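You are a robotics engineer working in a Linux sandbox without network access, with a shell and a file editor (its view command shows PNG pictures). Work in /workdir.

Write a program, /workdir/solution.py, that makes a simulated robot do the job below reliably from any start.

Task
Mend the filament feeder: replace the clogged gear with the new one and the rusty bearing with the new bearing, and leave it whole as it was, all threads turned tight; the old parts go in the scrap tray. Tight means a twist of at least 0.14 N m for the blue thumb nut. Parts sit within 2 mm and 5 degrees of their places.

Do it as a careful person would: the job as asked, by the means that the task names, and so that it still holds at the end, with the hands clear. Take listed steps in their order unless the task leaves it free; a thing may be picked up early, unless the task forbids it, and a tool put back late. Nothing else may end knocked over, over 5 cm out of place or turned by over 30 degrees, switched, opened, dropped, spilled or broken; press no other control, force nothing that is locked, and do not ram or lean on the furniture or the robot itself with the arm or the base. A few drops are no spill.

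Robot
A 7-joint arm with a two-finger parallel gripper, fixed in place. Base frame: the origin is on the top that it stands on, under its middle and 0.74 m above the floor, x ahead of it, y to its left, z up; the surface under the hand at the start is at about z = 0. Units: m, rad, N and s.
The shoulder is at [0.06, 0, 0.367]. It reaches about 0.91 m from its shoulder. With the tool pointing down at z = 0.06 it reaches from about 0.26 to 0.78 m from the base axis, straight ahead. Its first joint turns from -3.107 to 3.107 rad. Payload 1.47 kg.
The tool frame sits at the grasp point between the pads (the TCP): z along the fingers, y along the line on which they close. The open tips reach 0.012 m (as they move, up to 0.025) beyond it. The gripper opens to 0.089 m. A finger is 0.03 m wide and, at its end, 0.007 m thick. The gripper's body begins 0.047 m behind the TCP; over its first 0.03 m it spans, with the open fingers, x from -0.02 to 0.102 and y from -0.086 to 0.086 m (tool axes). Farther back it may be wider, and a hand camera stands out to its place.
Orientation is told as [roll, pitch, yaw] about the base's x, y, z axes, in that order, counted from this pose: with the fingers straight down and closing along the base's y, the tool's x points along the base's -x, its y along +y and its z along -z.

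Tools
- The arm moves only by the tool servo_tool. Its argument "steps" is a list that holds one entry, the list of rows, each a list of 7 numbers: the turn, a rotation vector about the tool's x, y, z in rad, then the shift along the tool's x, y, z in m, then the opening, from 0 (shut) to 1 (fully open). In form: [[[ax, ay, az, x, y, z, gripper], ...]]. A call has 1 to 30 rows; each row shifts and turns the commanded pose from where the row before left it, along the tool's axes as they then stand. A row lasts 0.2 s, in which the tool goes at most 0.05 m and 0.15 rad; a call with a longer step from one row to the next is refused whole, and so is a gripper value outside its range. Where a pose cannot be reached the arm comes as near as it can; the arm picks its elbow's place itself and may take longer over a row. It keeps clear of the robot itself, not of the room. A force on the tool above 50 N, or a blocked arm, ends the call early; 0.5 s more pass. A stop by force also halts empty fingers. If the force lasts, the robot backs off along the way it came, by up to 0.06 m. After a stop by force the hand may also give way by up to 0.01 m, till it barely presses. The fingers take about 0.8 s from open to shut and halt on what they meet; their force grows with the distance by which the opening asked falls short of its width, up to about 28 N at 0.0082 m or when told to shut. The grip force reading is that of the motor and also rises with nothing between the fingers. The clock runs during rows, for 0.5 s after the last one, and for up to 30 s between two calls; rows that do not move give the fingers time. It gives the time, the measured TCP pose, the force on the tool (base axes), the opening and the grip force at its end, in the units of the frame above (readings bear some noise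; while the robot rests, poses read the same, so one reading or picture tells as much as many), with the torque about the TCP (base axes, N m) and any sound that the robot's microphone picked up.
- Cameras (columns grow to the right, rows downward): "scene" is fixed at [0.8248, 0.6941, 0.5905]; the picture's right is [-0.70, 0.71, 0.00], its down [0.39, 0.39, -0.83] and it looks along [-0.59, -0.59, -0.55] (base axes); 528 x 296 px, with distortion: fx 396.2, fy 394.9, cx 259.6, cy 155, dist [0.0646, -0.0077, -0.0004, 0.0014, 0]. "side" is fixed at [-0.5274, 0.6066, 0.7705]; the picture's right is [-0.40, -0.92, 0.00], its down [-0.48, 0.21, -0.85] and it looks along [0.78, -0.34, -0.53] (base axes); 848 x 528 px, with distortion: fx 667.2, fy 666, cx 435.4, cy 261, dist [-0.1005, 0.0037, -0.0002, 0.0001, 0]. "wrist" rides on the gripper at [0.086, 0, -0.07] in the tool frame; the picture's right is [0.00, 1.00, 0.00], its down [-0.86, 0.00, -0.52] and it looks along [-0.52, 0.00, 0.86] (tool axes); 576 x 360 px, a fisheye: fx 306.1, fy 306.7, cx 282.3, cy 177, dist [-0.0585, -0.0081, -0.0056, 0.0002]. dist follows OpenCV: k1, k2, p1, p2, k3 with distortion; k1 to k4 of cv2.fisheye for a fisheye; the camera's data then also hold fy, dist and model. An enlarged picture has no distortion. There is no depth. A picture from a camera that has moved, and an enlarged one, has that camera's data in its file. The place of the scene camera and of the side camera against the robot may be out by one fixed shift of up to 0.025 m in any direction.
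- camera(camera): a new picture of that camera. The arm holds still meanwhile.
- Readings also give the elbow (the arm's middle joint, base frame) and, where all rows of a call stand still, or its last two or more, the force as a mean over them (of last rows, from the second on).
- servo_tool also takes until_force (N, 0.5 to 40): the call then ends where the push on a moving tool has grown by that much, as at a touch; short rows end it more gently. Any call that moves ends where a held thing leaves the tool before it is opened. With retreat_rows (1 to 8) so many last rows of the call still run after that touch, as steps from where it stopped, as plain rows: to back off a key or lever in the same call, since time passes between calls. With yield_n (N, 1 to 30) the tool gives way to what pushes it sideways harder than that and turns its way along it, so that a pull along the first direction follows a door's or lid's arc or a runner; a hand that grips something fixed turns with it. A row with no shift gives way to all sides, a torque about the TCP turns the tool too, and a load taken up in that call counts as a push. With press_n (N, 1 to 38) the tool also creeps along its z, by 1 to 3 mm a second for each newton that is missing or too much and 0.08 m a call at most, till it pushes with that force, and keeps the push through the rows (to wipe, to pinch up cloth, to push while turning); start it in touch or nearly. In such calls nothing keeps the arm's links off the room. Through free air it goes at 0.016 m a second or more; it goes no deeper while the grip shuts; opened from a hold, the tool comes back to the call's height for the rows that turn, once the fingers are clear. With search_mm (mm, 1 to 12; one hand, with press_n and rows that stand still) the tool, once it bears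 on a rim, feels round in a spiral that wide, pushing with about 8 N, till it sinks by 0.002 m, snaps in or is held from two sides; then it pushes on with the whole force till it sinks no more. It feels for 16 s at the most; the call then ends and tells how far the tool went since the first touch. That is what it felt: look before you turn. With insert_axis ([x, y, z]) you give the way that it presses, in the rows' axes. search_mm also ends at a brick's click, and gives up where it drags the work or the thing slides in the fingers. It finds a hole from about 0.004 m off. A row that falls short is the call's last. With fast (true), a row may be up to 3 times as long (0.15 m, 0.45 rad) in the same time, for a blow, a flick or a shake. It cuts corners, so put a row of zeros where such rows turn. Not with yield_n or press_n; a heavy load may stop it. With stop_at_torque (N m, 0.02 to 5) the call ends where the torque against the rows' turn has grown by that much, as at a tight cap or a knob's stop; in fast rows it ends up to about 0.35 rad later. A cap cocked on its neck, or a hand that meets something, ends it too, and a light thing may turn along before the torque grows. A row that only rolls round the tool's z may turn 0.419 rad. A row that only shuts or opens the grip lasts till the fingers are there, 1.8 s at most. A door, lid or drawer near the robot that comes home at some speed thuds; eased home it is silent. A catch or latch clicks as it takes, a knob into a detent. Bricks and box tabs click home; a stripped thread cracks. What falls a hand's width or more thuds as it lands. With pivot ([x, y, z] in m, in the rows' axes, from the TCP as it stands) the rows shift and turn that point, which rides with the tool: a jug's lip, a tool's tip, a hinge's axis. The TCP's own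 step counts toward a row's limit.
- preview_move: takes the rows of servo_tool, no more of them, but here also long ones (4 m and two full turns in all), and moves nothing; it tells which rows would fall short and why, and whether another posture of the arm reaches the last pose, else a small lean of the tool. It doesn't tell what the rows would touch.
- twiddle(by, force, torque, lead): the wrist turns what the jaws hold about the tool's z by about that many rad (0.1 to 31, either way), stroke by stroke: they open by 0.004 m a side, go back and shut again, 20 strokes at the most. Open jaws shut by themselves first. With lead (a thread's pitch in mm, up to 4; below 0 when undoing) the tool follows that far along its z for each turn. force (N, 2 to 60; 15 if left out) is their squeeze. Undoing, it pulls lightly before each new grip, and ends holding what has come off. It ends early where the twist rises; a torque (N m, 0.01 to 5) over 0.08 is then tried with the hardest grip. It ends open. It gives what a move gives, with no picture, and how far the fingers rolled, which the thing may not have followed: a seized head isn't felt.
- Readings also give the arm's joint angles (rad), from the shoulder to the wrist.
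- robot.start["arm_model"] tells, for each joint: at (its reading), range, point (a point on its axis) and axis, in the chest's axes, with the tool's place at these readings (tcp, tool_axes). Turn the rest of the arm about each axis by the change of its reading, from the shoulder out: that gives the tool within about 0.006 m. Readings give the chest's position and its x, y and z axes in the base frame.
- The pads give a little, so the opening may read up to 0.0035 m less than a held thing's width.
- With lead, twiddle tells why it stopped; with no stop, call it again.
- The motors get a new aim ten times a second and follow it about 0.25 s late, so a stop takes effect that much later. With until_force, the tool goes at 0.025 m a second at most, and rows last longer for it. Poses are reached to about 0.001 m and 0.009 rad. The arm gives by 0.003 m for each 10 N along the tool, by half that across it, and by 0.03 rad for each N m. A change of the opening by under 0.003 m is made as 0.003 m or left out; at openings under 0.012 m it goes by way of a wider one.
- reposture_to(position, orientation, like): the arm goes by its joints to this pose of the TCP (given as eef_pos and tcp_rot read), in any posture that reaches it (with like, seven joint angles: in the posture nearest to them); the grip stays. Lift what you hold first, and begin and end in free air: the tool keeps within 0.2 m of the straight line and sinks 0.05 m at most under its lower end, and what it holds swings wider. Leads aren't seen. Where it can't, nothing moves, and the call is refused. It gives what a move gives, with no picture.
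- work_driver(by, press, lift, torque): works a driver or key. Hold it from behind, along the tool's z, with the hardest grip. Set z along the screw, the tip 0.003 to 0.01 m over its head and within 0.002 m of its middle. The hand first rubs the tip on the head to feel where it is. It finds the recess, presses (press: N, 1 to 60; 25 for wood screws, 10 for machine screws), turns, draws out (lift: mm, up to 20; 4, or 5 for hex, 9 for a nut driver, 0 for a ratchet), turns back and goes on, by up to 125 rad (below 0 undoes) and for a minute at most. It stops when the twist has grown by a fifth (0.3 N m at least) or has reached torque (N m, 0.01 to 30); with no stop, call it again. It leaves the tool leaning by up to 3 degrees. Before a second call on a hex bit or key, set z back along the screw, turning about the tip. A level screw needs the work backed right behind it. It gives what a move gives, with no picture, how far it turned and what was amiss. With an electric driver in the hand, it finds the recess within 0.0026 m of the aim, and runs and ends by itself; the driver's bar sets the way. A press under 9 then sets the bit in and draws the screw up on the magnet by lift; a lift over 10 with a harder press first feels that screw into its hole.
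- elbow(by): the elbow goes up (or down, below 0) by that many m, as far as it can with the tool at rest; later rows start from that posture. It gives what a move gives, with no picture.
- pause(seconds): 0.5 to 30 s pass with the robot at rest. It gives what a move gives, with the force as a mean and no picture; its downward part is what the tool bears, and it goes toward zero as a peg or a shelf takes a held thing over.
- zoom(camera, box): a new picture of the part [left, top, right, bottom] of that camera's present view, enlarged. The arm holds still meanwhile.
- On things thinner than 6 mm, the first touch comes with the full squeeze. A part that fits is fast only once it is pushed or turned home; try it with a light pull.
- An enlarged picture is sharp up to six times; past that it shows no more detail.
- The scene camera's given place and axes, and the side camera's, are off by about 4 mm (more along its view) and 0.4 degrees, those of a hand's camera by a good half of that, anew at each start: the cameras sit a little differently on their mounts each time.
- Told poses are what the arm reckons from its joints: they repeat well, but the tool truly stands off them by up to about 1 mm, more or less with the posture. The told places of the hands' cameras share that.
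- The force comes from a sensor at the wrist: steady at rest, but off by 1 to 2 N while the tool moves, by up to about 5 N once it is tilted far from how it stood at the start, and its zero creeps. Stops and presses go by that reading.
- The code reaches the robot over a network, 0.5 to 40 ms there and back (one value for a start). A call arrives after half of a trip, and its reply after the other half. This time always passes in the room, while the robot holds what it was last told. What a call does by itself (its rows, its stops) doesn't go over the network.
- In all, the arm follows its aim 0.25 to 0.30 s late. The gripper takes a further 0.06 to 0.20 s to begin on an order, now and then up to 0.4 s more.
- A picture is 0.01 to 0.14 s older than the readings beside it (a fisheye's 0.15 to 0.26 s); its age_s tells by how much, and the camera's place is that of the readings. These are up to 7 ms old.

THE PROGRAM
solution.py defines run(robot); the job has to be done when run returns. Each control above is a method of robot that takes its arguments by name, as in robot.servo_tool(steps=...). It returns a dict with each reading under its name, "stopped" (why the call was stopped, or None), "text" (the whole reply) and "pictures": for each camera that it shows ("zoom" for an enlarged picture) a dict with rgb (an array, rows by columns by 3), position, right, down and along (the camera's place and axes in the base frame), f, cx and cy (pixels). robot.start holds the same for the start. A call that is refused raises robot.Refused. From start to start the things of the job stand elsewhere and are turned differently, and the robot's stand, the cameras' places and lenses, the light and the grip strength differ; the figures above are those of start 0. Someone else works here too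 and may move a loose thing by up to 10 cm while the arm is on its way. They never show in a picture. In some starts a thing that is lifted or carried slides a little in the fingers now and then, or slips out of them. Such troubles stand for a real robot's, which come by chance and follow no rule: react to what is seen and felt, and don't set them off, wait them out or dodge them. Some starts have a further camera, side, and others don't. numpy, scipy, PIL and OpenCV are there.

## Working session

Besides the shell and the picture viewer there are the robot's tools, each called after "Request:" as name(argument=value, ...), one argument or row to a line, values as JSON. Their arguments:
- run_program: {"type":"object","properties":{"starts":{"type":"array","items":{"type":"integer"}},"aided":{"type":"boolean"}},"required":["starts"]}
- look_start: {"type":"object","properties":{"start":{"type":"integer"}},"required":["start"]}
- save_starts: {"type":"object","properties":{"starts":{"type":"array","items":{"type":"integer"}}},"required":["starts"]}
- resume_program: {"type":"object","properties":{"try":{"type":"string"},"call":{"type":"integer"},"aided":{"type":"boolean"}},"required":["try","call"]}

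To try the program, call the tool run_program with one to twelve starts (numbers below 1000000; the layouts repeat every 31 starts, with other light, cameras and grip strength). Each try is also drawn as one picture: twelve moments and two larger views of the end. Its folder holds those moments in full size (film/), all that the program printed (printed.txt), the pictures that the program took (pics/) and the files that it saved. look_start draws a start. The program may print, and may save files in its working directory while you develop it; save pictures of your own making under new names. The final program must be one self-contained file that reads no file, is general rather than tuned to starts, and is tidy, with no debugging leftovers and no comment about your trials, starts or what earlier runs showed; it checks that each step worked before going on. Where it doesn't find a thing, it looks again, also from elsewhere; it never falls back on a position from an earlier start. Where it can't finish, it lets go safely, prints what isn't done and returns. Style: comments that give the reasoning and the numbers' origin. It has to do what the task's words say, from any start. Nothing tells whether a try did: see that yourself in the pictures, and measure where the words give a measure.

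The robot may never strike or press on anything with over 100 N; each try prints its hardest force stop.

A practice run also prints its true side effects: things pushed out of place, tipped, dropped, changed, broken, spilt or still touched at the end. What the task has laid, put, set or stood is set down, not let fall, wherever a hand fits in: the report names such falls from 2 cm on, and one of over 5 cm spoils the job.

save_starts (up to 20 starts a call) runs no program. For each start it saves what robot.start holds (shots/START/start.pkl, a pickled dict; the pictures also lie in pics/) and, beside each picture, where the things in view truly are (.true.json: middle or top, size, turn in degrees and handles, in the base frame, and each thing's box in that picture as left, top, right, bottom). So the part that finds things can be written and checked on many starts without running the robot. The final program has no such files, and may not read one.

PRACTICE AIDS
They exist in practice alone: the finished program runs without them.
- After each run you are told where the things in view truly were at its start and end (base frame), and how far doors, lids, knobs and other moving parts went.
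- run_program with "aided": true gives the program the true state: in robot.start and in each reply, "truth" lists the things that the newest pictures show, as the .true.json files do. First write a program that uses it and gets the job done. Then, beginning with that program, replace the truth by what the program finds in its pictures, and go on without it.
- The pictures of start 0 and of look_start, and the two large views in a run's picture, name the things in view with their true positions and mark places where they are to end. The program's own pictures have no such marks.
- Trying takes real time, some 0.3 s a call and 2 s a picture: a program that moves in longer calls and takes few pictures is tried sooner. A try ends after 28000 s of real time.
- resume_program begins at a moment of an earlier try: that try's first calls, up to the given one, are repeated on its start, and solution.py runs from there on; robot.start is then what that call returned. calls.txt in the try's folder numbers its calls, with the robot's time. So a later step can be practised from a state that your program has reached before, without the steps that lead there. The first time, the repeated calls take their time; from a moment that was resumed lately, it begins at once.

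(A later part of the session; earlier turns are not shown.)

View /workdir/v/scene0.png

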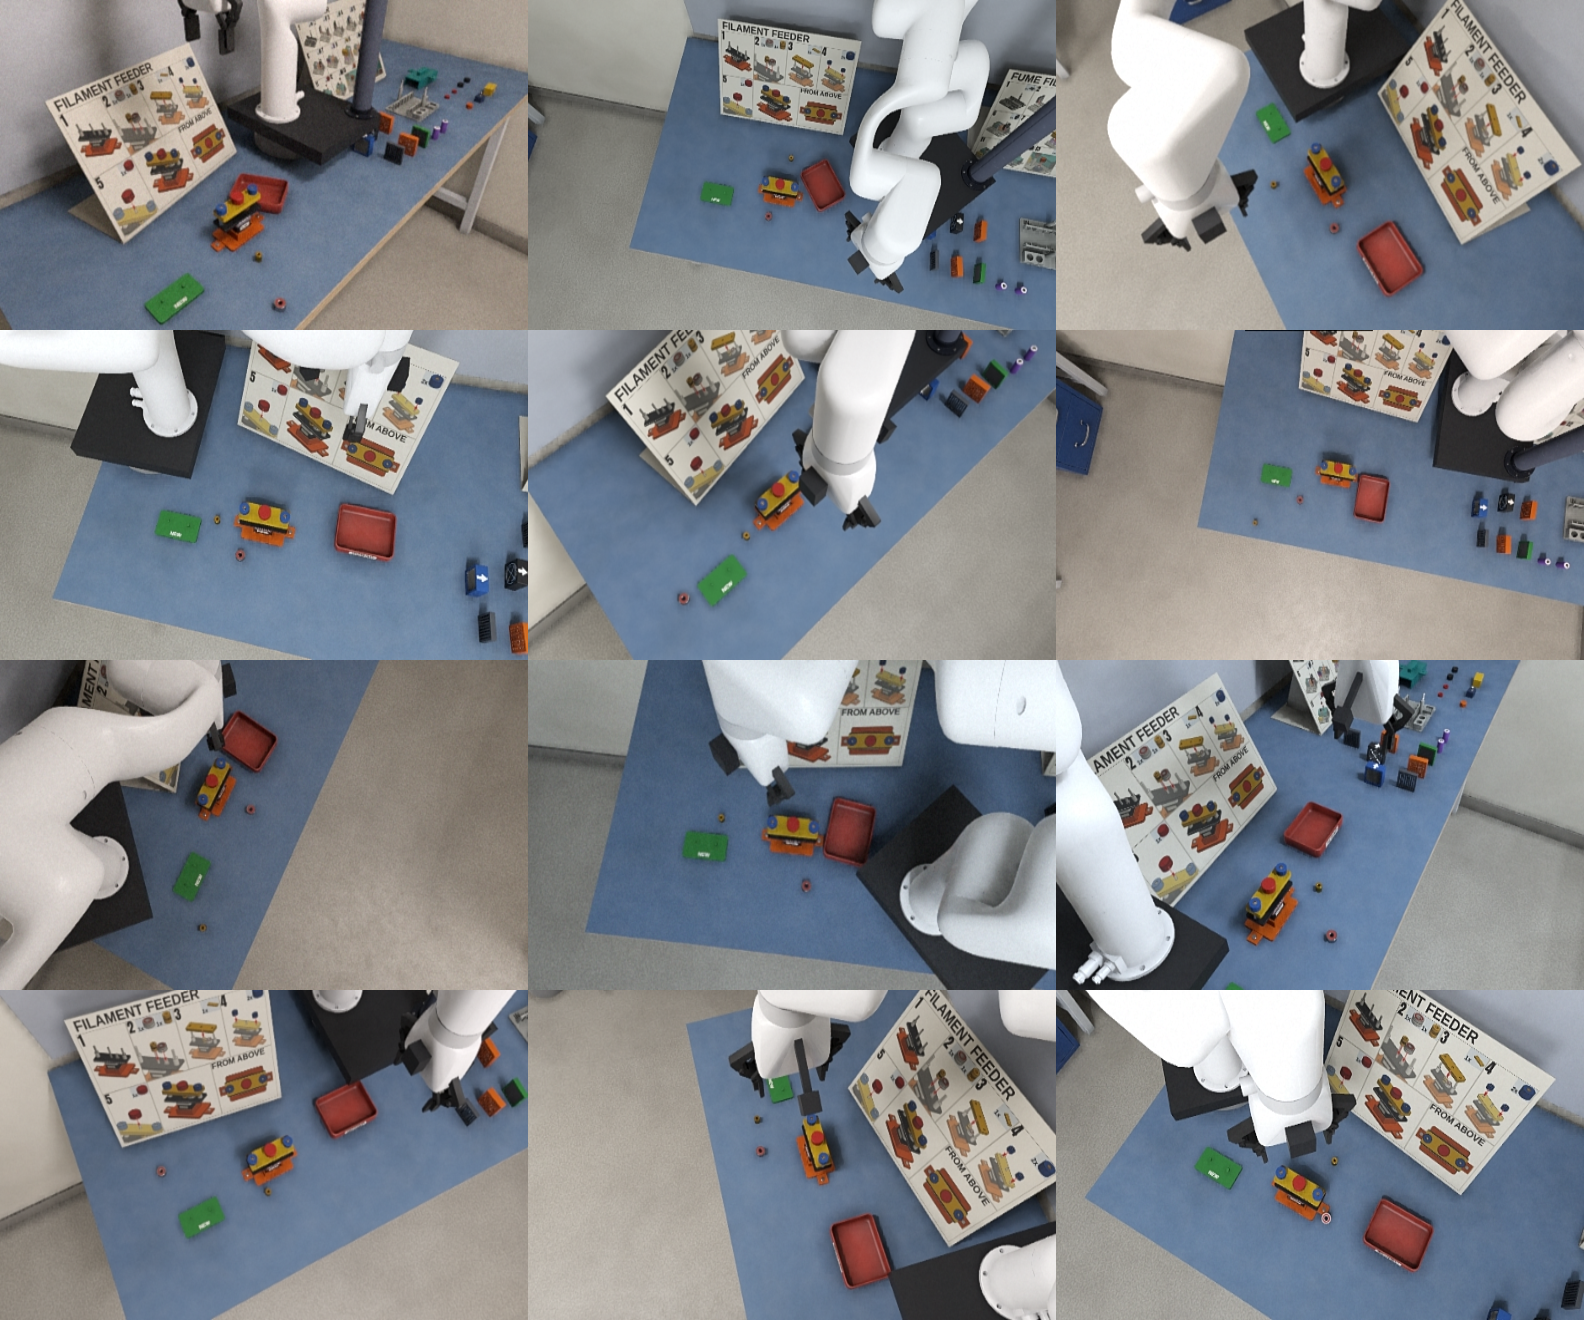

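View /workdir/v/wrist0.png

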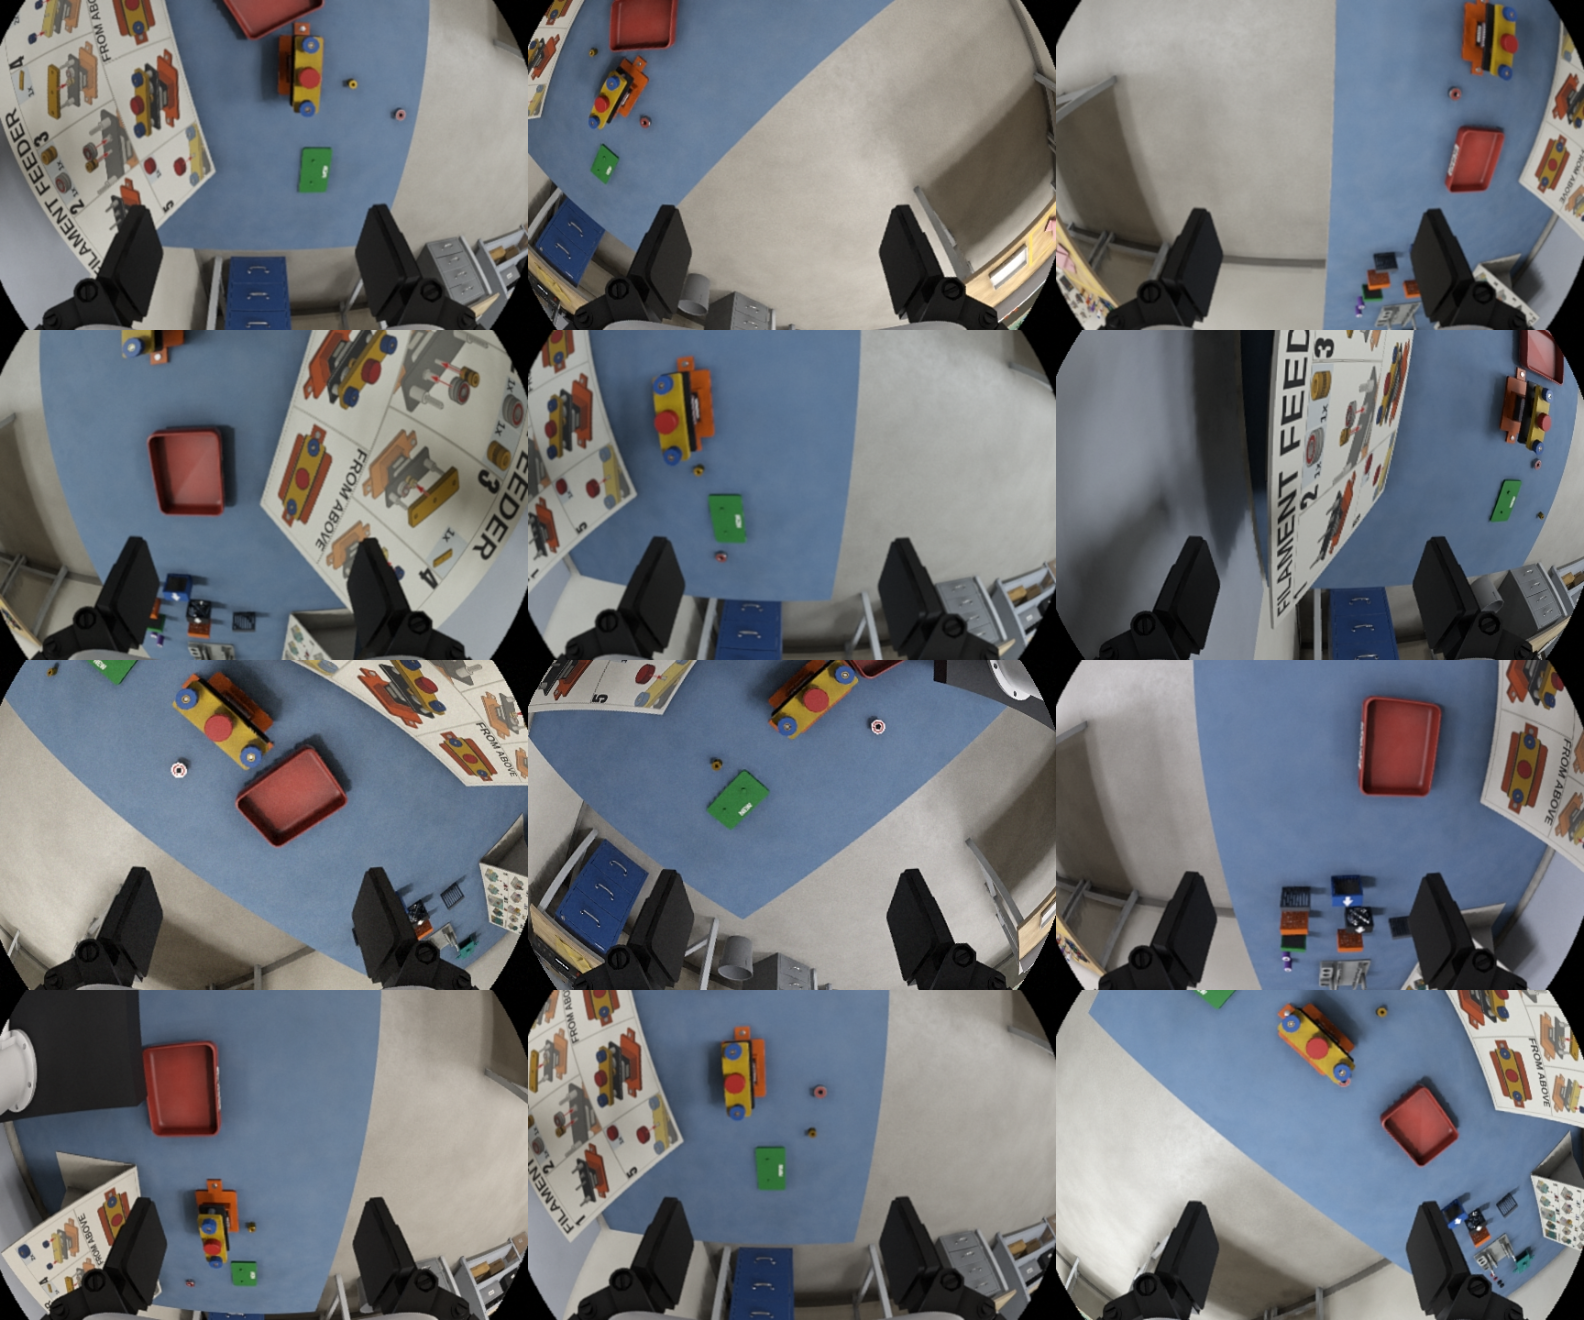

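```bash
cd /workdir; cat > solution.py <<'E'
import numpy as np, cv2
def run(robot):
    print([m for m in dir(robot) if not m.startswith('_')])
    def z(cam,box,name):
        r=robot.zoom(camera=cam,box=box)
        p=r['pictures']['zoom']
        print(name,r['text'],{k:(v.shape if k=='rgb' else v) for k,v in p.items()}, list(r))
        cv2.imwrite(name+'.png',p['rgb'][...,::-1])
    z('scene',[44,36,237,220],'leaf')
    z('side',[630,0,730,90],'note')
    z('scene',[195,155,285,235],'feeder')
    z('wrist',[290,20,400,135],'feederw')
    r=robot.servo_tool(steps=[[[0,0,0,0,0,0.01,1]]])
    print(r['text'],list(r),list(r['pictures']))
    r=robot.camera(camera='wrist')
    print(r['text'],list(r),list(r['pictures']))
    r=robot.preview_move(steps=[[[0,0,0,0,0,0.01,1],[0,0,1,0,0,0.01,1],[0,0,-3,0,0,0.01,1]]])
    print(r)
E
```

```text
(no output)
```

Request:
run_program(
  starts=[0],
)

```text
start 0: the program ran to its end; ended at 1 s after 7 calls; force stops 0; side effects: none; picture: runs/003_start0/film.png
truly, at the start (base frame, m): new gear middle [0.405, 0.263, 0.008], turned 177.0 degrees; new bearing middle [0.455, 0.369, 0.006], turned -163.0 degrees; feeder cover middle [0.38, 0.175, 0.072], turned 180.0 degrees; blue thumb nut middle [0.425, 0.175, 0.082], turned 180.0 degrees; blue thumb nut middle [0.335, 0.175, 0.082], turned 180.0 degrees; red hand knob middle [0.38, 0.175, 0.085], turned 180.0 degrees; feeder scrap top [0.265, 0.128, 0.004], turned -60.0 degrees; leaflet middle [0.393, -0.111, 0.133], turned -168.0 degrees; scrap tray middle [0.265, 0.128, 0.014], turned -60.0 degrees; spares block middle [0.58, 0.215, 0.006], turned 180.0 degrees
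truly, at the end (base frame, m): new gear middle [0.405, 0.263, 0.008], turned 177.0 degrees; new bearing middle [0.455, 0.369, 0.006], turned -163.0 degrees; feeder cover middle [0.38, 0.175, 0.072], turned 180.0 degrees; blue thumb nut middle [0.425, 0.175, 0.082], turned 180.0 degrees; blue thumb nut middle [0.335, 0.175, 0.082], turned 180.0 degrees; red hand knob middle [0.38, 0.175, 0.085], turned 180.0 degrees; feeder scrap top [0.265, 0.128, 0.004], turned -60.0 degrees; leaflet middle [0.393, -0.111, 0.133], turned -168.0 degrees; scrap tray middle [0.265, 0.128, 0.014], turned -60.0 degrees; spares block middle [0.58, 0.215, 0.006], turned 180.0 degrees
own': array([ 0.3916,  0.3865, -0.835 ]), 'along': array([-0.5944, -0.5865, -0.5502]), 'f': 638.4, 'cx': 443.3, 'cy': 191.2, 'age_s': 0.118, 'rgb': (296, 528, 3)} ['stopped', 'text', '1.61 times; it has an f, cx and cy of its own', 'pictures']
note 5.40 times; it has an f, cx and cy of its own {'position': array([-0.5274,  0.6066,  0.7705]), 'right': array([-0.4019, -0.9157,  0.    ]), 'down': array([-0.4824,  0.2117, -0.85  ]), 'along': array([ 0.7783, -0.3416, -0.5268]), 'f': 3603.0, 'cx': -935.8, 'cy': 1466.1, 'age_s': 0.112, 'rgb': (527, 848, 3)} ['stopped', 'text', '5.40 times; it has an f, cx and cy of its own', 'pictures']
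feeder 3.70 times; it has an f, cx and cy of its own {'position': array([0.8248, 0.6941, 0.5905]), 'right': array([-0.7024,  0.7118,  0.    ]), 'down': array([ 0.3916,  0.3865, -0.835 ]), 'along': array([-0.5944, -0.5865, -0.5502]), 'f': 1464.8, 'cx': 336.2, 'cy': -0.1, 'age_s': 0.101, 'rgb': (296, 528, 3)} ['stopped', 'text', '3.70 times; it has an f, cx and cy of its own', 'pictures']
feederw 3.92 times; it has an f, cx and cy of its own {'position': array([0.2908, 0.1088, 0.4455]), 'right': array([-0.0017,  1.    , -0.0019]), 'down': array([0.8573, 0.0024, 0.5148]), 'along': array([ 5.149e-01, -8.000e-04, -8.573e-01]), 'f': 1199.4, 'cx': -5.7, 'cy': 741.2, 'age_s': 0.227, 'rgb': (576, 576, 3)} ['stopped', 'text', '3.92 times; it has an f, cx and cy of its own', 'pictures']
time_s: 0.9
eef_pos: [0.3763, 0.1082, 0.3657]
tcp_rot: [-0.002, 0.002, 0.0]
wrist_force: [-0.1, 0.2, 0.0]
moment: [-0.01, -0.02, 0.01]
opening: 0.0889
finger_force: 0.2
joint angles: [1.176, -0.649, -0.674, 2.368, -0.4, 1.332, -2.431]
elbow: [0.035, -0.146, 0.6249]
joints allow a turn about the tool's z of: [6.109, -1.571]
chest position: [-0.0, 0.0002, 0.367]
chest axes: [[1.0, 0.0, 0.0], [0.0, 1.0, 0.0], [0.0, 0.0, 1.0]] ['stopped', 'text', 'time_s', 'eef_pos', 'tcp_rot', 'wrist_force', 'moment', 'opening', 'finger_force', 'joint angles', 'elbow', "joints allow a turn about the tool's z of", 'chest position', 'chest axes', 'pictures'] []
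taken ['stopped', 'text', 'taken', 'pictures'] ['wrist']
{'stopped': None, 'text': 'would fall short: row 3 (row 3: joint 2, 7 at its end (1 is at the shoulder); short by 0.003 m and 0.454 rad; another posture of the arm reaches the last pose)', 'would fall short': 'row 3 (row 3: joint 2, 7 at its end (1 is at the shoulder); short by 0.003 m and 0.454 rad; another posture of the arm reaches the last pose)', 'pictures': {}}
```

```bash
cd /workdir; ls -R runs | head -40; head -c 1200 runs/003_start0/printed.txt; cat runs/003_start0/calls.txt; python3 -c "
import cv2,numpy as np,glob
d='runs/003_start0/'
f=lambda n:cv2.imread(glob.glob(d+'**/'+n+'.png',recursive=True)[0])
a=cv2.resize(f('leaf'),None,fx=2,fy=2,interpolation=cv2.INTER_CUBIC);b=cv2.resize(f('feeder'),None,fx=2,fy=2,interpolation=cv2.INTER_CUBIC)
c=cv2.resize(f('note')[:,160:687],(592,592));e=cv2.resize(f('feederw'),(592,592))
cv2.imwrite('v/a.png',np.vstack([np.hstack([a[:,200:850],c]),np.hstack([b[:,200:850],e])]))
"
```

```text
runs:
003_start0

runs/003_start0:
calls.txt
feeder.png
feederw.png
film
film.png
leaf.png
note.png
pics
printed.txt
solution.py

runs/003_start0/film:
00_0s.png
01_0s.png
02_0s.png
03_0s.png
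04_0s.png
05_0s.png
06_1s.png
07_1s.png
08_1s.png
09_1s.png
10_1s.png
11_1s.png

runs/003_start0/pics:
000_scene.json
000_scene.png
000_side.json
000_side.png
000_wrist.json
000_wrist.png
001_zoom.json
001_zoom.png
002_zoom.json
002_zoom.png
['Refused', 'start']
leaf 1.61 times; it has an f, cx and cy of its own {'position': array([0.8248, 0.6941, 0.5905]), 'right': array([-0.7024,  0.7118,  0.    ]), 'down': array([ 0.3916,  0.3865, -0.835 ]), 'along': array([-0.5944, -0.5865, -0.5502]), 'f': 638.4, 'cx': 443.3, 'cy': 191.2, 'age_s': 0.118, 'rgb': (296, 528, 3)} ['stopped', 'text', '1.61 times; it has an f, cx and cy of its own', 'pictures']
note 5.40 times; it has an f, cx and cy of its own {'position': array([-0.5274,  0.6066,  0.7705]), 'right': array([-0.4019, -0.9157,  0.    ]), 'down': array([-0.4824,  0.2117, -0.85  ]), 'along': array([ 0.7783, -0.3416, -0.5268]), 'f': 3603.0, 'cx': -935.8, 'cy': 1466.1, 'age_s': 0.112, 'rgb': (527, 848, 3)} ['stopped', 'text', '5.40 times; it has an f, cx and cy of its own', 'pictures']
feeder 3.70 times; it has an f, cx and cy of its own {'position': array([0.8248, 0.6941, 0.5905]), 'right': array([-0.7024,  0.7118,  0.    ]), 'down': array([ 0.3916,  0.3865, -0.835 ]), 'along': array([-0.5944, -0.5865, -0.5502]), 'f': 1464.8, 'cx': 336.2, 'cy': -0.1, 'age_s': 0.101, 'rgb': (296, 528, 3)} ['stopped', 'text', '3.70 times; it has an f, cx and cy of its own', 'pictures']
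feederw1 0.0 s zoom
2 0.0 s zoom
3 0.1 s zoom
4 0.1 s zoom
5 0.9 s servo_tool
6 0.9 s camera
7 0.9 s preview_move
```

View /workdir/v/a.png

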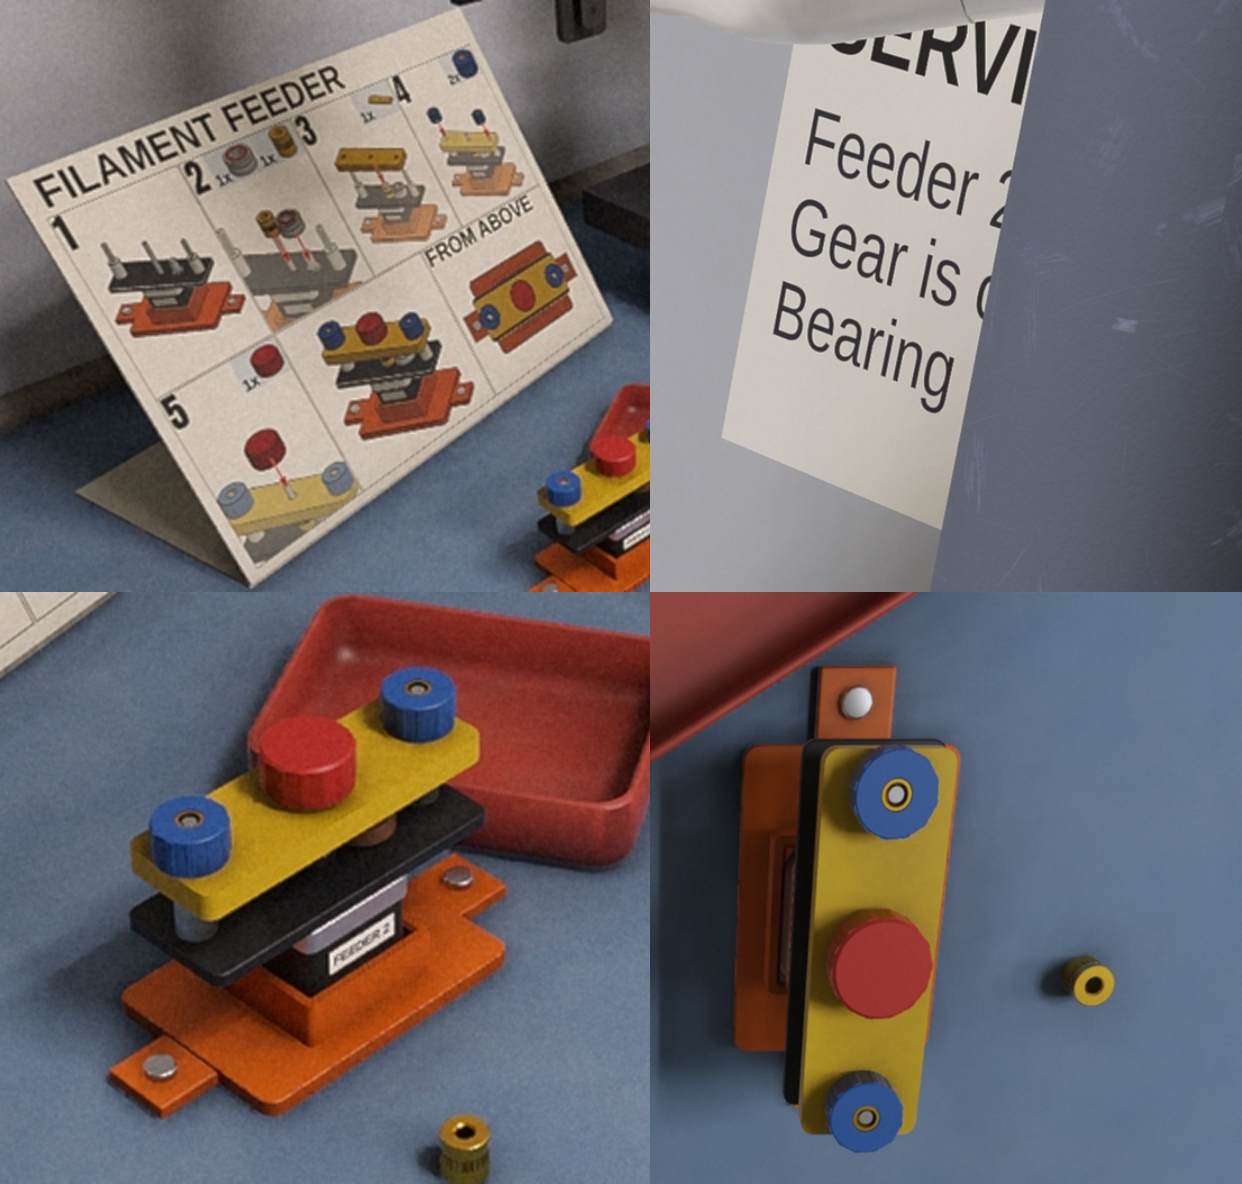

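```bash
cd /workdir; mkdir -p dev; cat > dev/lib.py <<'E'
import numpy as np, cv2
from scipy.spatial.transform import Rotation as Rot
R0=np.diag([-1.,1.,-1.])
def Rz(a): return Rot.from_euler('z',a).as_matrix()
def down(yaw): return Rz(yaw)@R0
def wrap(a): return (a+np.pi)%(2*np.pi)-np.pi
def project(p,X):
    X=np.atleast_2d(X)-p['position']
    x,y,z=X@p['right'],X@p['down'],X@p['along']
    m=p.get('model')
    if m=='fisheye':
        r=np.hypot(x,y)+1e-12; t=np.arctan2(r,z); k=p['dist']
        td=t*(1+k[0]*t**2+k[1]*t**4+k[2]*t**6+k[3]*t**8); u,v=x/r*td,y/r*td
    else:
        u,v=x/z,y/z
        if m=='radial':
            k=p['dist'];r2=u*u+v*v;g=1+k[0]*r2+k[1]*r2**2+k[4]*r2**3
            u,v=u*g+2*k[2]*u*v+k[3]*(r2+2*u*u),v*g+k[2]*(r2+2*v*v)+2*k[3]*u*v
    return np.c_[p['f']*u+p['cx'],p.get('fy',p['f'])*v+p['cy']]
class Arm:
    def __init__(s,robot):
        s.r=robot; s.last=robot.start
        if 'eef_pos' not in s.last: s.last=robot.pause(seconds=0.5)
        s.sync(); s.g=1.0 if s.last['finger_force']<3 else 0.0
        if s.last['finger_force']<3: s.g=min(1,s.last['opening']/0.089)
        w=robot.start['pictures'].get('wrist') or robot.camera(camera='wrist')['pictures']['wrist']
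        s.w0={k:v for k,v in w.items() if k!='rgb'}
        s.cp=s.R.T@(w['position']-s.p); s.cR=s.R.T@np.c_[w['right'],w['down'],w['along']]
    def meas(s):
        return np.array(s.last['eef_pos']),Rot.from_euler('xyz',s.last['tcp_rot']).as_matrix()@R0
    def sync(s): s.p,s.R=s.meas()
    def log(s,r,tag=''):
        s.last=r
        skip={'text','pictures','elbow','chest position','chest axes','truth','joint angles','stopped'}
        ab={"joints allow a turn about the tool's z of":'allow','time_s':'t','eef_pos':'p','tcp_rot':'r','wrist_force':'F','moment':'M','opening':'o','finger_force':'ff'}
        print(tag,' '.join(f'{ab.get(k,k)}={v}' for k,v in r.items() if k not in skip).replace(', ',','),'STOP:'+r['stopped'] if r['stopped'] else '')
        return r
    def servo(s,rows,tag='',**kw):
        r=s.log(s.r.servo_tool(steps=[[list(map(float,x)) for x in rows]],**kw),tag); s.sync(); return r
    def goto(s,p=None,R=None,g=None,step=0.04,ast=0.14,hold=0,tag='goto',**kw):
        p=s.p if p is None else np.array(p,float); R=s.R if R is None else R
        if g is not None: s.g=min(1,g/0.089)
        rv=Rot.from_matrix(s.R.T@R).as_rotvec()
        n=int(max(1,np.ceil(np.linalg.norm(p-s.p)/step),np.ceil(np.linalg.norm(rv)/ast)))
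        rows=[];Rc=s.R
        for i in range(n):
            rows.append([*(rv/n),*(Rc.T@(p-s.p)/n),s.g]); Rc=Rc@Rot.from_rotvec(rv/n).as_matrix()
        rows+=[[0]*6+[s.g]]*hold
        for i in range(0,len(rows),30):
            r=s.servo(rows[i:i+30],tag,**kw)
            if r['stopped']: break
        return r
    def grip(s,w,hold=0):
        s.g=min(1,w/0.089); return s.servo([[0]*6+[s.g]]*(1+hold),'grip')
    def cam(s):
        p,R=s.meas(); c=dict(s.w0); c['position']=p+R@s.cp; A=R@s.cR
        c['right'],c['down'],c['along']=A.T; return c
    def zoom(s,X,half,name,cam='wrist',c=None):
        u,v=project(s.cam() if cam=='wrist' else c,X)[0]
        r=s.r.zoom(camera=cam,box=[int(u-half),int(v-half),int(u+half),int(v+half)])
        s.save(r['pictures']['zoom'],name,r); return r
    def pic(s,name,cam='wrist'):
        r=s.r.camera(camera=cam); s.save(r['pictures'][cam],name,r); return r
    def save(s,p,name,r):
        import pickle
        cv2.imwrite(name+'.png',p['rgb'][...,::-1])
        q=dict(p); q['tcp']=s.meas(); q['truth']=r.get('truth'); q['opening']=s.last['opening']
        pickle.dump(q,open(name+'.pkl','wb'))
    def truth(s,r,names=None):
        for t in r.get('truth',[]):
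            if 'centre' in t and (names is None or any(n in t['name'] for n in names)): print('    T',t['name'],t['centre'],t['yaw'],t['tilt'],t['foot_top_z'])
E
cat > dev/mk.sh <<'E'
#!/bin/bash
cat /workdir/dev/lib.py /workdir/dev/$1.py > /workdir/solution.py
E
chmod +x dev/mk.sh
cat > dev/mont.py <<'E'
import sys,cv2,numpy as np,glob,os
# mont.py dir size cols names...
d=sys.argv[1]
if d=='last': d=sorted(glob.glob('/workdir/runs/*'))[-1]
S=int(sys.argv[2]);C=int(sys.argv[3]);ims=[]
for n in sys.argv[4:]:
  for f in sorted(glob.glob(os.path.join(d,n+'.png')))+sorted(glob.glob(os.path.join(d,n+'.jpg'))):
    im=cv2.imread(f);k=S/max(im.shape[:2]);im=cv2.resize(im,None,fx=k,fy=k,interpolation=cv2.INTER_AREA if k<1 else cv2.INTER_CUBIC)
    cv2.putText(im,'/'.join(f.split('/')[-2:])[:-4] if '*' in d else os.path.basename(f)[:-4],(3,14),0,0.45,(0,255,0),1);ims.append(im)
H=max(i.shape[0] for i in ims);W=max(i.shape[1] for i in ims)
ims=[np.pad(i,((0,H-i.shape[0]),(0,W-i.shape[1]),(0,0))) for i in ims]
while len(ims)%C: ims.append(ims[0]*0)
cv2.imwrite('/workdir/v/a.png',np.vstack([np.hstack(ims[i:i+C]) for i in range(0,len(ims),C)]))
E
cat > dev/e1.py <<'E'
def run(robot):
    a=Arm(robot)
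    a.goto([0.42,0.13,0.36],down(-np.pi/2))
    a.pic('w0')
    for i,X in enumerate([[0.56,-0.11,0.17],[0.455,-0.135,0.17],[0.35,-0.155,0.17],[0.25,-0.175,0.17],[0.52,-0.03,0.06]]):
        a.zoom(X,70,f'l{i}')
    a.goto([0.38,0.33,0.2])
    R=Rot.from_rotvec([-0.6,0,0]).as_matrix()@down(-np.pi/2)
    a.goto([0.37,0.23,0.06],R)
    a.pic('w1')
    a.zoom([0.38,0.175,0.06],100,'s0')
    a.zoom([0.37,0.175,0.06],48,'s1')
    a.zoom([0.405,0.263,0.008],48,'s2')
    a.goto([0.46,0.33,0.06],down(-np.pi/2))
    a.zoom([0.455,0.369,0.006],48,'s3')
    r=robot.zoom(camera='side',box=[620,0,848,120]); a.save(r['pictures']['zoom'],'s4',r)
E
dev/mk.sh e1
```

```text
(no output)
```

Request:
run_program(
  starts=[0],
  aided=true,
)

```text
start 0: the program crashed; ended at 3 s after 4 calls; force stops 0; side effects: none; picture: runs/004_start0/film.png
truly, at the start (base frame, m): new gear middle [0.405, 0.263, 0.008], turned 177.0 degrees; new bearing middle [0.455, 0.369, 0.006], turned -163.0 degrees; feeder cover middle [0.38, 0.175, 0.072], turned 180.0 degrees; blue thumb nut middle [0.425, 0.175, 0.082], turned 180.0 degrees; blue thumb nut middle [0.335, 0.175, 0.082], turned 180.0 degrees; red hand knob middle [0.38, 0.175, 0.085], turned 180.0 degrees; feeder scrap top [0.265, 0.128, 0.004], turned -60.0 degrees; leaflet middle [0.393, -0.111, 0.133], turned -168.0 degrees; scrap tray middle [0.265, 0.128, 0.014], turned -60.0 degrees; spares block middle [0.58, 0.215, 0.006], turned 180.0 degrees
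truly, at the end (base frame, m): new gear middle [0.405, 0.263, 0.008], turned 177.0 degrees; new bearing middle [0.455, 0.369, 0.006], turned -163.0 degrees; feeder cover middle [0.38, 0.175, 0.072], turned 180.0 degrees; blue thumb nut middle [0.425, 0.175, 0.082], turned 180.0 degrees; blue thumb nut middle [0.335, 0.175, 0.082], turned 180.0 degrees; red hand knob middle [0.38, 0.175, 0.085], turned 180.0 degrees; feeder scrap top [0.265, 0.128, 0.004], turned -60.0 degrees; leaflet middle [0.393, -0.111, 0.133], turned -168.0 degrees; scrap tray middle [0.265, 0.128, 0.014], turned -60.0 degrees; spares block middle [0.58, 0.215, 0.006], turned 180.0 degrees
goto t=3.0 p=[0.4199,0.13,0.3598] r=[0.004,-0.005,-1.572] F=[-0.1,-0.1,0.1] M=[0.01,-0.01,0.02] o=0.0889 ff=0.0 allow=[4.363,-2.793] 
Traceback (most recent call last):
  File "solution.py", line 77, in run
    a.zoom(X,70,f'l{i}')
    ~~~~~~^^^^^^^^^^^^^^
  File "solution.py", line 60, in zoom
    r=s.r.zoom(camera=cam,box=[int(u-half),int(v-half),int(u+half),int(v+half)])
Refused: 364 is not a number from 0 to 360
```

```bash
cd /workdir; python3 - <<'E'
s=open('dev/lib.py').read()
s=s.replace("        r=s.r.zoom(camera=cam,box=","        if cam=='wrist': u=np.clip(u,half,576-half);v=np.clip(v,half,360-half)\n        r=s.r.zoom(camera=cam,box=")
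open('dev/lib.py','w').write(s)
E
dev/mk.sh e1
```

```text
(no output)
```

Request:
run_program(
  starts=[0],
  aided=true,
)

```text
start 0: the program ran to its end; ended at 9 s after 16 calls; force stops 0; side effects: none; picture: runs/005_start0/film.png
truly, at the start (base frame, m): new gear middle [0.405, 0.263, 0.008], turned 177.0 degrees; new bearing middle [0.455, 0.369, 0.006], turned -163.0 degrees; feeder cover middle [0.38, 0.175, 0.072], turned 180.0 degrees; blue thumb nut middle [0.425, 0.175, 0.082], turned 180.0 degrees; blue thumb nut middle [0.335, 0.175, 0.082], turned 180.0 degrees; red hand knob middle [0.38, 0.175, 0.085], turned 180.0 degrees; feeder scrap top [0.265, 0.128, 0.004], turned -60.0 degrees; leaflet middle [0.393, -0.111, 0.133], turned -168.0 degrees; scrap tray middle [0.265, 0.128, 0.014], turned -60.0 degrees; spares block middle [0.58, 0.215, 0.006], turned 180.0 degrees
truly, at the end (base frame, m): new gear middle [0.405, 0.263, 0.008], turned 177.0 degrees; new bearing middle [0.455, 0.369, 0.006], turned -163.0 degrees; feeder cover middle [0.38, 0.175, 0.072], turned 180.0 degrees; blue thumb nut middle [0.425, 0.175, 0.082], turned 180.0 degrees; blue thumb nut middle [0.335, 0.175, 0.082], turned 180.0 degrees; red hand knob middle [0.38, 0.175, 0.085], turned 180.0 degrees; feeder scrap top [0.265, 0.128, 0.004], turned -60.0 degrees; spares block middle [0.58, 0.215, 0.006], turned 180.0 degrees; scrap tray middle [0.265, 0.128, 0.014], turned -60.0 degrees; leaflet middle [0.393, -0.111, 0.133], turned -168.0 degrees
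goto t=3.0 p=[0.4201,0.1298,0.3603] r=[0.0,0.0,-1.571] F=[-0.1,0.0,0.0] M=[-0.01,-0.02,0.02] o=0.0889 ff=0.0 allow=[4.363,-2.793] 
goto t=5.2 p=[0.3805,0.3307,0.1997] r=[0.002,-0.002,-1.567] F=[-0.1,0.1,0.4] M=[0.0,-0.03,0.0] o=0.0889 ff=0.1 allow=[4.363,-2.269] 
goto t=6.7 p=[0.3702,0.2299,0.0598] r=[0.002,-0.6,-1.574] F=[-0.2,0.1,0.1] M=[-0.01,-0.02,0.03] o=0.0889 ff=0.1 allow=[4.363,-2.793] 
goto t=8.6 p=[0.4601,0.3294,0.0598] r=[-0.003,-0.003,-1.572] F=[-0.1,0.0,0.1] M=[0.01,-0.01,0.0] o=0.0889 ff=0.1 allow=[4.712,-2.793]
```

```bash
cd /workdir; python3 dev/mont.py last 500 3 'l*' 's[0-3]'
```

```text
(no output)
```

View /workdir/v/a.png

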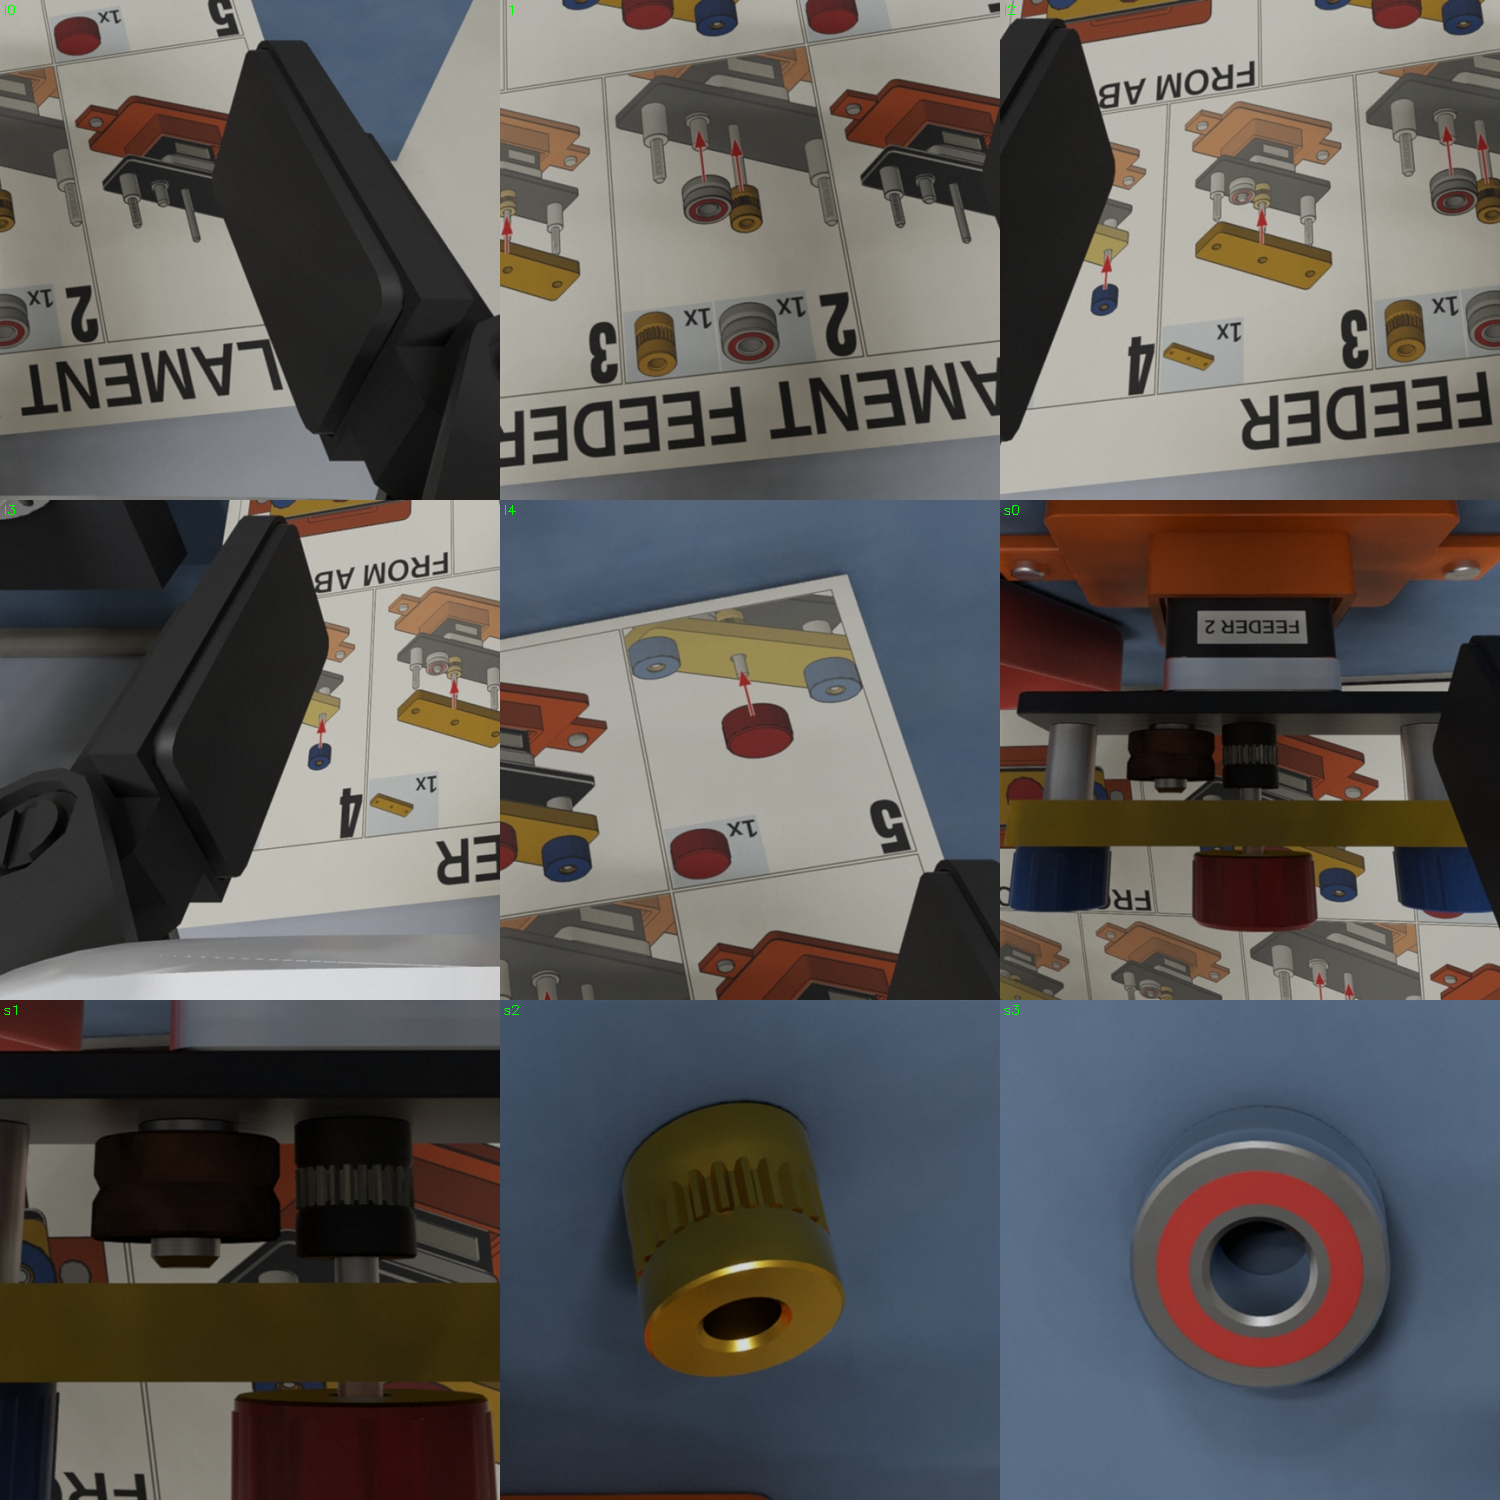

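```bash
cd /workdir; cat > dev/tr.py <<'E'
import json,pickle,glob,numpy as np
def things(s):
    th={}
    for f in glob.glob(f'/workdir/shots/{s}/pics/*.true.json'):
        for t in json.load(open(f))['things']:
            th.setdefault(t['name'],{})[tuple(t.get('centre',t.get('top')))]=t
    return {k:list(v.values()) for k,v in th.items()}
def start(s): return pickle.load(open(f'/workdir/shots/{s}/start.pkl','rb'))
if __name__=='__main__':
  names=set()
  for s in range(40):
    th=things(s);names|=set(th)
    c=th['feeder cover'][0];a=np.radians(c['yaw']);R=np.array([[np.cos(a),np.sin(a)],[-np.sin(a),np.cos(a)]])
    loc=lambda p:(R@(np.array(p[:2])-c['centre'][:2])*1000).round().astype(int).tolist()
    rr=lambda p:int(1000*np.hypot(p[0]-0.06,p[1]))
    o=f"{s} F{c['centre'][:2]} {int(c['yaw'])} r{rr(c['centre'])} sh{loc([0.06,0])}"
    for n,k in [('new gear','G'),('new bearing','B'),('scrap tray','T'),('leaflet','L')]:
        if n in th:
            t=th[n][0];o+=f" {k}{loc(t['centre'])}"+(f"r{rr(t['centre'])}" if k!='L' else '')+(f"tilt{t['tilt']}" if t['tilt'] else '')+(f"@{int((t['yaw']-c['yaw']+180)%360-180)}" if k in 'TL' else '')
    print(o.replace(', ',','), '' if 'side' in start(s)['pictures'] else 'NOSIDE')
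  print(names)
E
python3 dev/tr.py
cat > dev/e2.py <<'E'
def run(robot):
    a=Arm(robot)
    Y=down(0)
    a.goto([0.5,0.10,0.15],Y)
    for w in [0.089,0.06,0.045,0.036,0.028,0.022,0.014,0.0]:
        a.goto([0.5,0.10,0.032],Y,g=w,hold=4)
        a.goto([0.5,0.10,0.005],Y,step=0.001,until_force=2,tag='touch')
    a.goto([0.5,0.10,0.15],Y,g=0.045)
    a.goto([0.38,0.175,0.15],Y)
    a.goto([0.38,0.175,0.104],Y)
    a.grip(0,2)
    a.zoom([0.38,0.175,0.085],80,'k0')
    for z in [0.106,0.108,0.11,0.113,0.116,0.12,0.13]:
        a.goto([0.38,0.175,z],Y,step=0.002)
    a.truth(a.zoom([0.38,0.175,0.095],80,'k1'))
E
dev/mk.sh e2
```

```text
0 F[0.38,0.175] 180 r364 sh[320,175] G[-25,-88]r433 B[-75,-194]r540 T[115,47]r241@120 L[-13,286]@12 
1 F[0.392,-0.145] 135 r362 sh[337,132] G[15,108]r323 B[-24,-78]r417 
2 F[0.27,-0.125] 0 r244 sh[-210,125] G[-54,-117]r287 B[110,-41]r360 
3 F[0.32,-0.175] 0 r313 sh[-260,175] G[-112,-10]r236 B[-42,-74]r330 T[230,30]r511@0 L[108,277]@-14 
4 F[0.43,0.175] 180 r409 sh[370,175] G[-103,-5]r506 B[-286,-16]r683 T[230,30]r201@0 
5 F[0.43,0.275] 180 r461 sh[370,275] G[-241,-194]r770 B[-108,-101]r608 L[43,320]@-5 
6 F[0.35,0.103] 45 r307 sh[-278,132] G[-286,-119]r251 B[2,-101]r364 T[141,-21]r445@83 L[116,250]@19 
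7 F[0.18,-0.286] 135 r310 sh[287,-117] G[-173,24]r480 B[41,-102]r246 T[129,21]r209@82 L[28,264]@7 
8 F[0.27,-0.125] 0 r244 sh[-210,125] G[98,-58]r358 B[15,-133]r342 T[230,30]r450@0 L[100,285]@0 
9 F[0.38,0.275] 180 r421 sh[320,275] G[-33,-60]r486 B[-249,96]r596 T[230,30]r261@0 
10 F[0.43,0.275] 180 r461 sh[370,275] G[-118,-116]r625 B[-40,-127]r574 T[230,30]r282@0 L[47,271]@13 
11 F[0.35,0.103] 45 r307 sh[-278,132] G[34,103]r313 B[75,-16]r382tilt19 T[229,30]r517@0 L[130,307]@-10 
12 F[0.392,-0.216] 135 r396 sh[387,82] G[170,-54]r256 B[76,-4]r323tilt25 T[230,29]r166@0 L[-14,247]@-7 
13 F[0.43,0.275] -180 r461 sh[370,275] G[-96,-44]r564 B[-22,-158]r584 T[230,30]r282@0 L[-53,271]@15 
14 F[0.225,-0.43] 90 r460 sh[430,165] G[-154,25]r600 B[79,-160]r478 T[230,30]r241@0 L[-57,263]@17 
15 F[0.225,-0.43] 90 r460 sh[430,165] G[0,-72]r490 B[30,-132]r498 T[230,30]r241@0 L[-72,225]@-3 
16 F[0.175,0.32] 90 r340 sh[-320,115] G[-148,-143]r310 B[-211,-123]r261 T[230,30]r556@0 
17 F[0.286,0.18] -135 r288 sh[287,-33] G[-63,-76]r352 B[-82,79]r385 T[13,91]r300@-2 L[-6,282]@8 
18 F[0.392,-0.216] 135 r396 sh[387,82] G[82,-45]r330 B[-34,-93]r456 T[230,29]r166@0 L[16,253]@4 
19 F[0.32,-0.175] 0 r313 sh[-260,175] G[-256,-92]r267 B[-73,-118]r347 
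20 F[0.225,-0.43] 90 r460 sh[430,165] G[-34,-187]r582 B[-269,-177]r778 T[230,30]r241@0 L[-38,266]@6 
21 F[0.392,-0.216] 135 r396 sh[387,82] G[-69,81]r456 B[-134,21]r524 T[230,29]r166@0 L[-1,223]@-4 
22 F[0.18,-0.286] 135 r310 sh[287,-117] G[-173,-105]r459 B[-287,-185]r578 
23 F[0.38,0.175] 180 r364 sh[320,175] G[-296,72]r624 B[191,-58]r266 T[97,-85]r342@83 L[-37,254]@17 
24 F[0.225,-0.43] 90 r460 sh[430,165] G[-3,94]r438 B[68,7]r394tilt14 T[230,30]r241@0 L[-75,280]@-1 
25 F[0.18,-0.286] 135 r310 sh[287,-117] G[16,98]r346 B[-110,-44]r404 T[131,19]r207@-52 L[48,290]@4 
26 F[0.225,-0.43] 90 r460 sh[430,165] G[68,-117]r458 B[64,90]r373 T[230,30]r241@0 L[-46,278]@-10 
27 F[0.216,0.393] -135 r422 sh[388,168] G[8,-185]r518 B[-92,-151]r576 T[139,21]r289@-42 L[28,244]@2 
28 F[0.225,-0.43] 90 r460 sh[430,165] G[72,39]r379 B[-291,-1]r739 T[230,30]r241@0 
29 F[0.43,0.225] 180 r433 sh[370,225] G[-115,0]r534 B[-223,34]r623 L[-92,195]@-4 
30 F[0.43,0.175] 180 r409 sh[370,175] G[49,-70]r403 B[-16,39]r409tilt27 T[90,87]r293@-57 L[58,319]@6 
31 F[0.38,0.175] 180 r364 sh[320,175] G[-25,-88]r433 B[-75,-194]r540 T[115,47]r241@120 
32 F[0.392,-0.145] 135 r362 sh[337,132] G[15,108]r323 B[-24,-78]r417 T[129,42]r226@128 
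33 F[0.27,-0.125] 0 r244 sh[-210,125] G[-54,-117]r287 B[110,-41]r360 
34 F[0.32,-0.175] 0 r313 sh[-260,175] G[-112,-10]r236 B[-42,-74]r330 T[230,30]r511@0 L[108,277]@-14 
35 F[0.43,0.175] 180 r409 sh[370,175] G[-103,-5]r506 B[-286,-16]r683 L[38,261]@11 
36 F[0.43,0.275] 180 r461 sh[370,275] G[-241,-194]r770 B[-108,-101]r608 T[126,-57]r412@89 
37 F[0.35,0.103] 45 r307 sh[-278,132] G[-286,-119]r251 B[2,-101]r364 T[141,-21]r445@83 
38 F[0.18,-0.286] 135 r310 sh[287,-117] G[-173,24]r480 B[41,-102]r246 T[129,21]r209@82 L[28,264]@7 
39 F[0.27,-0.125] 0 r244 sh[-210,125] G[98,-58]r358 B[15,-133]r342 T[230,30]r450@0 L[100,285]@0 
{'clogged gear', 'filter fan', 'leaflet', 'feeder scrap', 'blue thumb nut', 'filter grille', 'feeder cover', 'new bearing', 'new gear', 'spares block', 'carbon cartridge', 'rusty bearing', 'pleated filter', 'scrap tray', 'red hand knob'}
```

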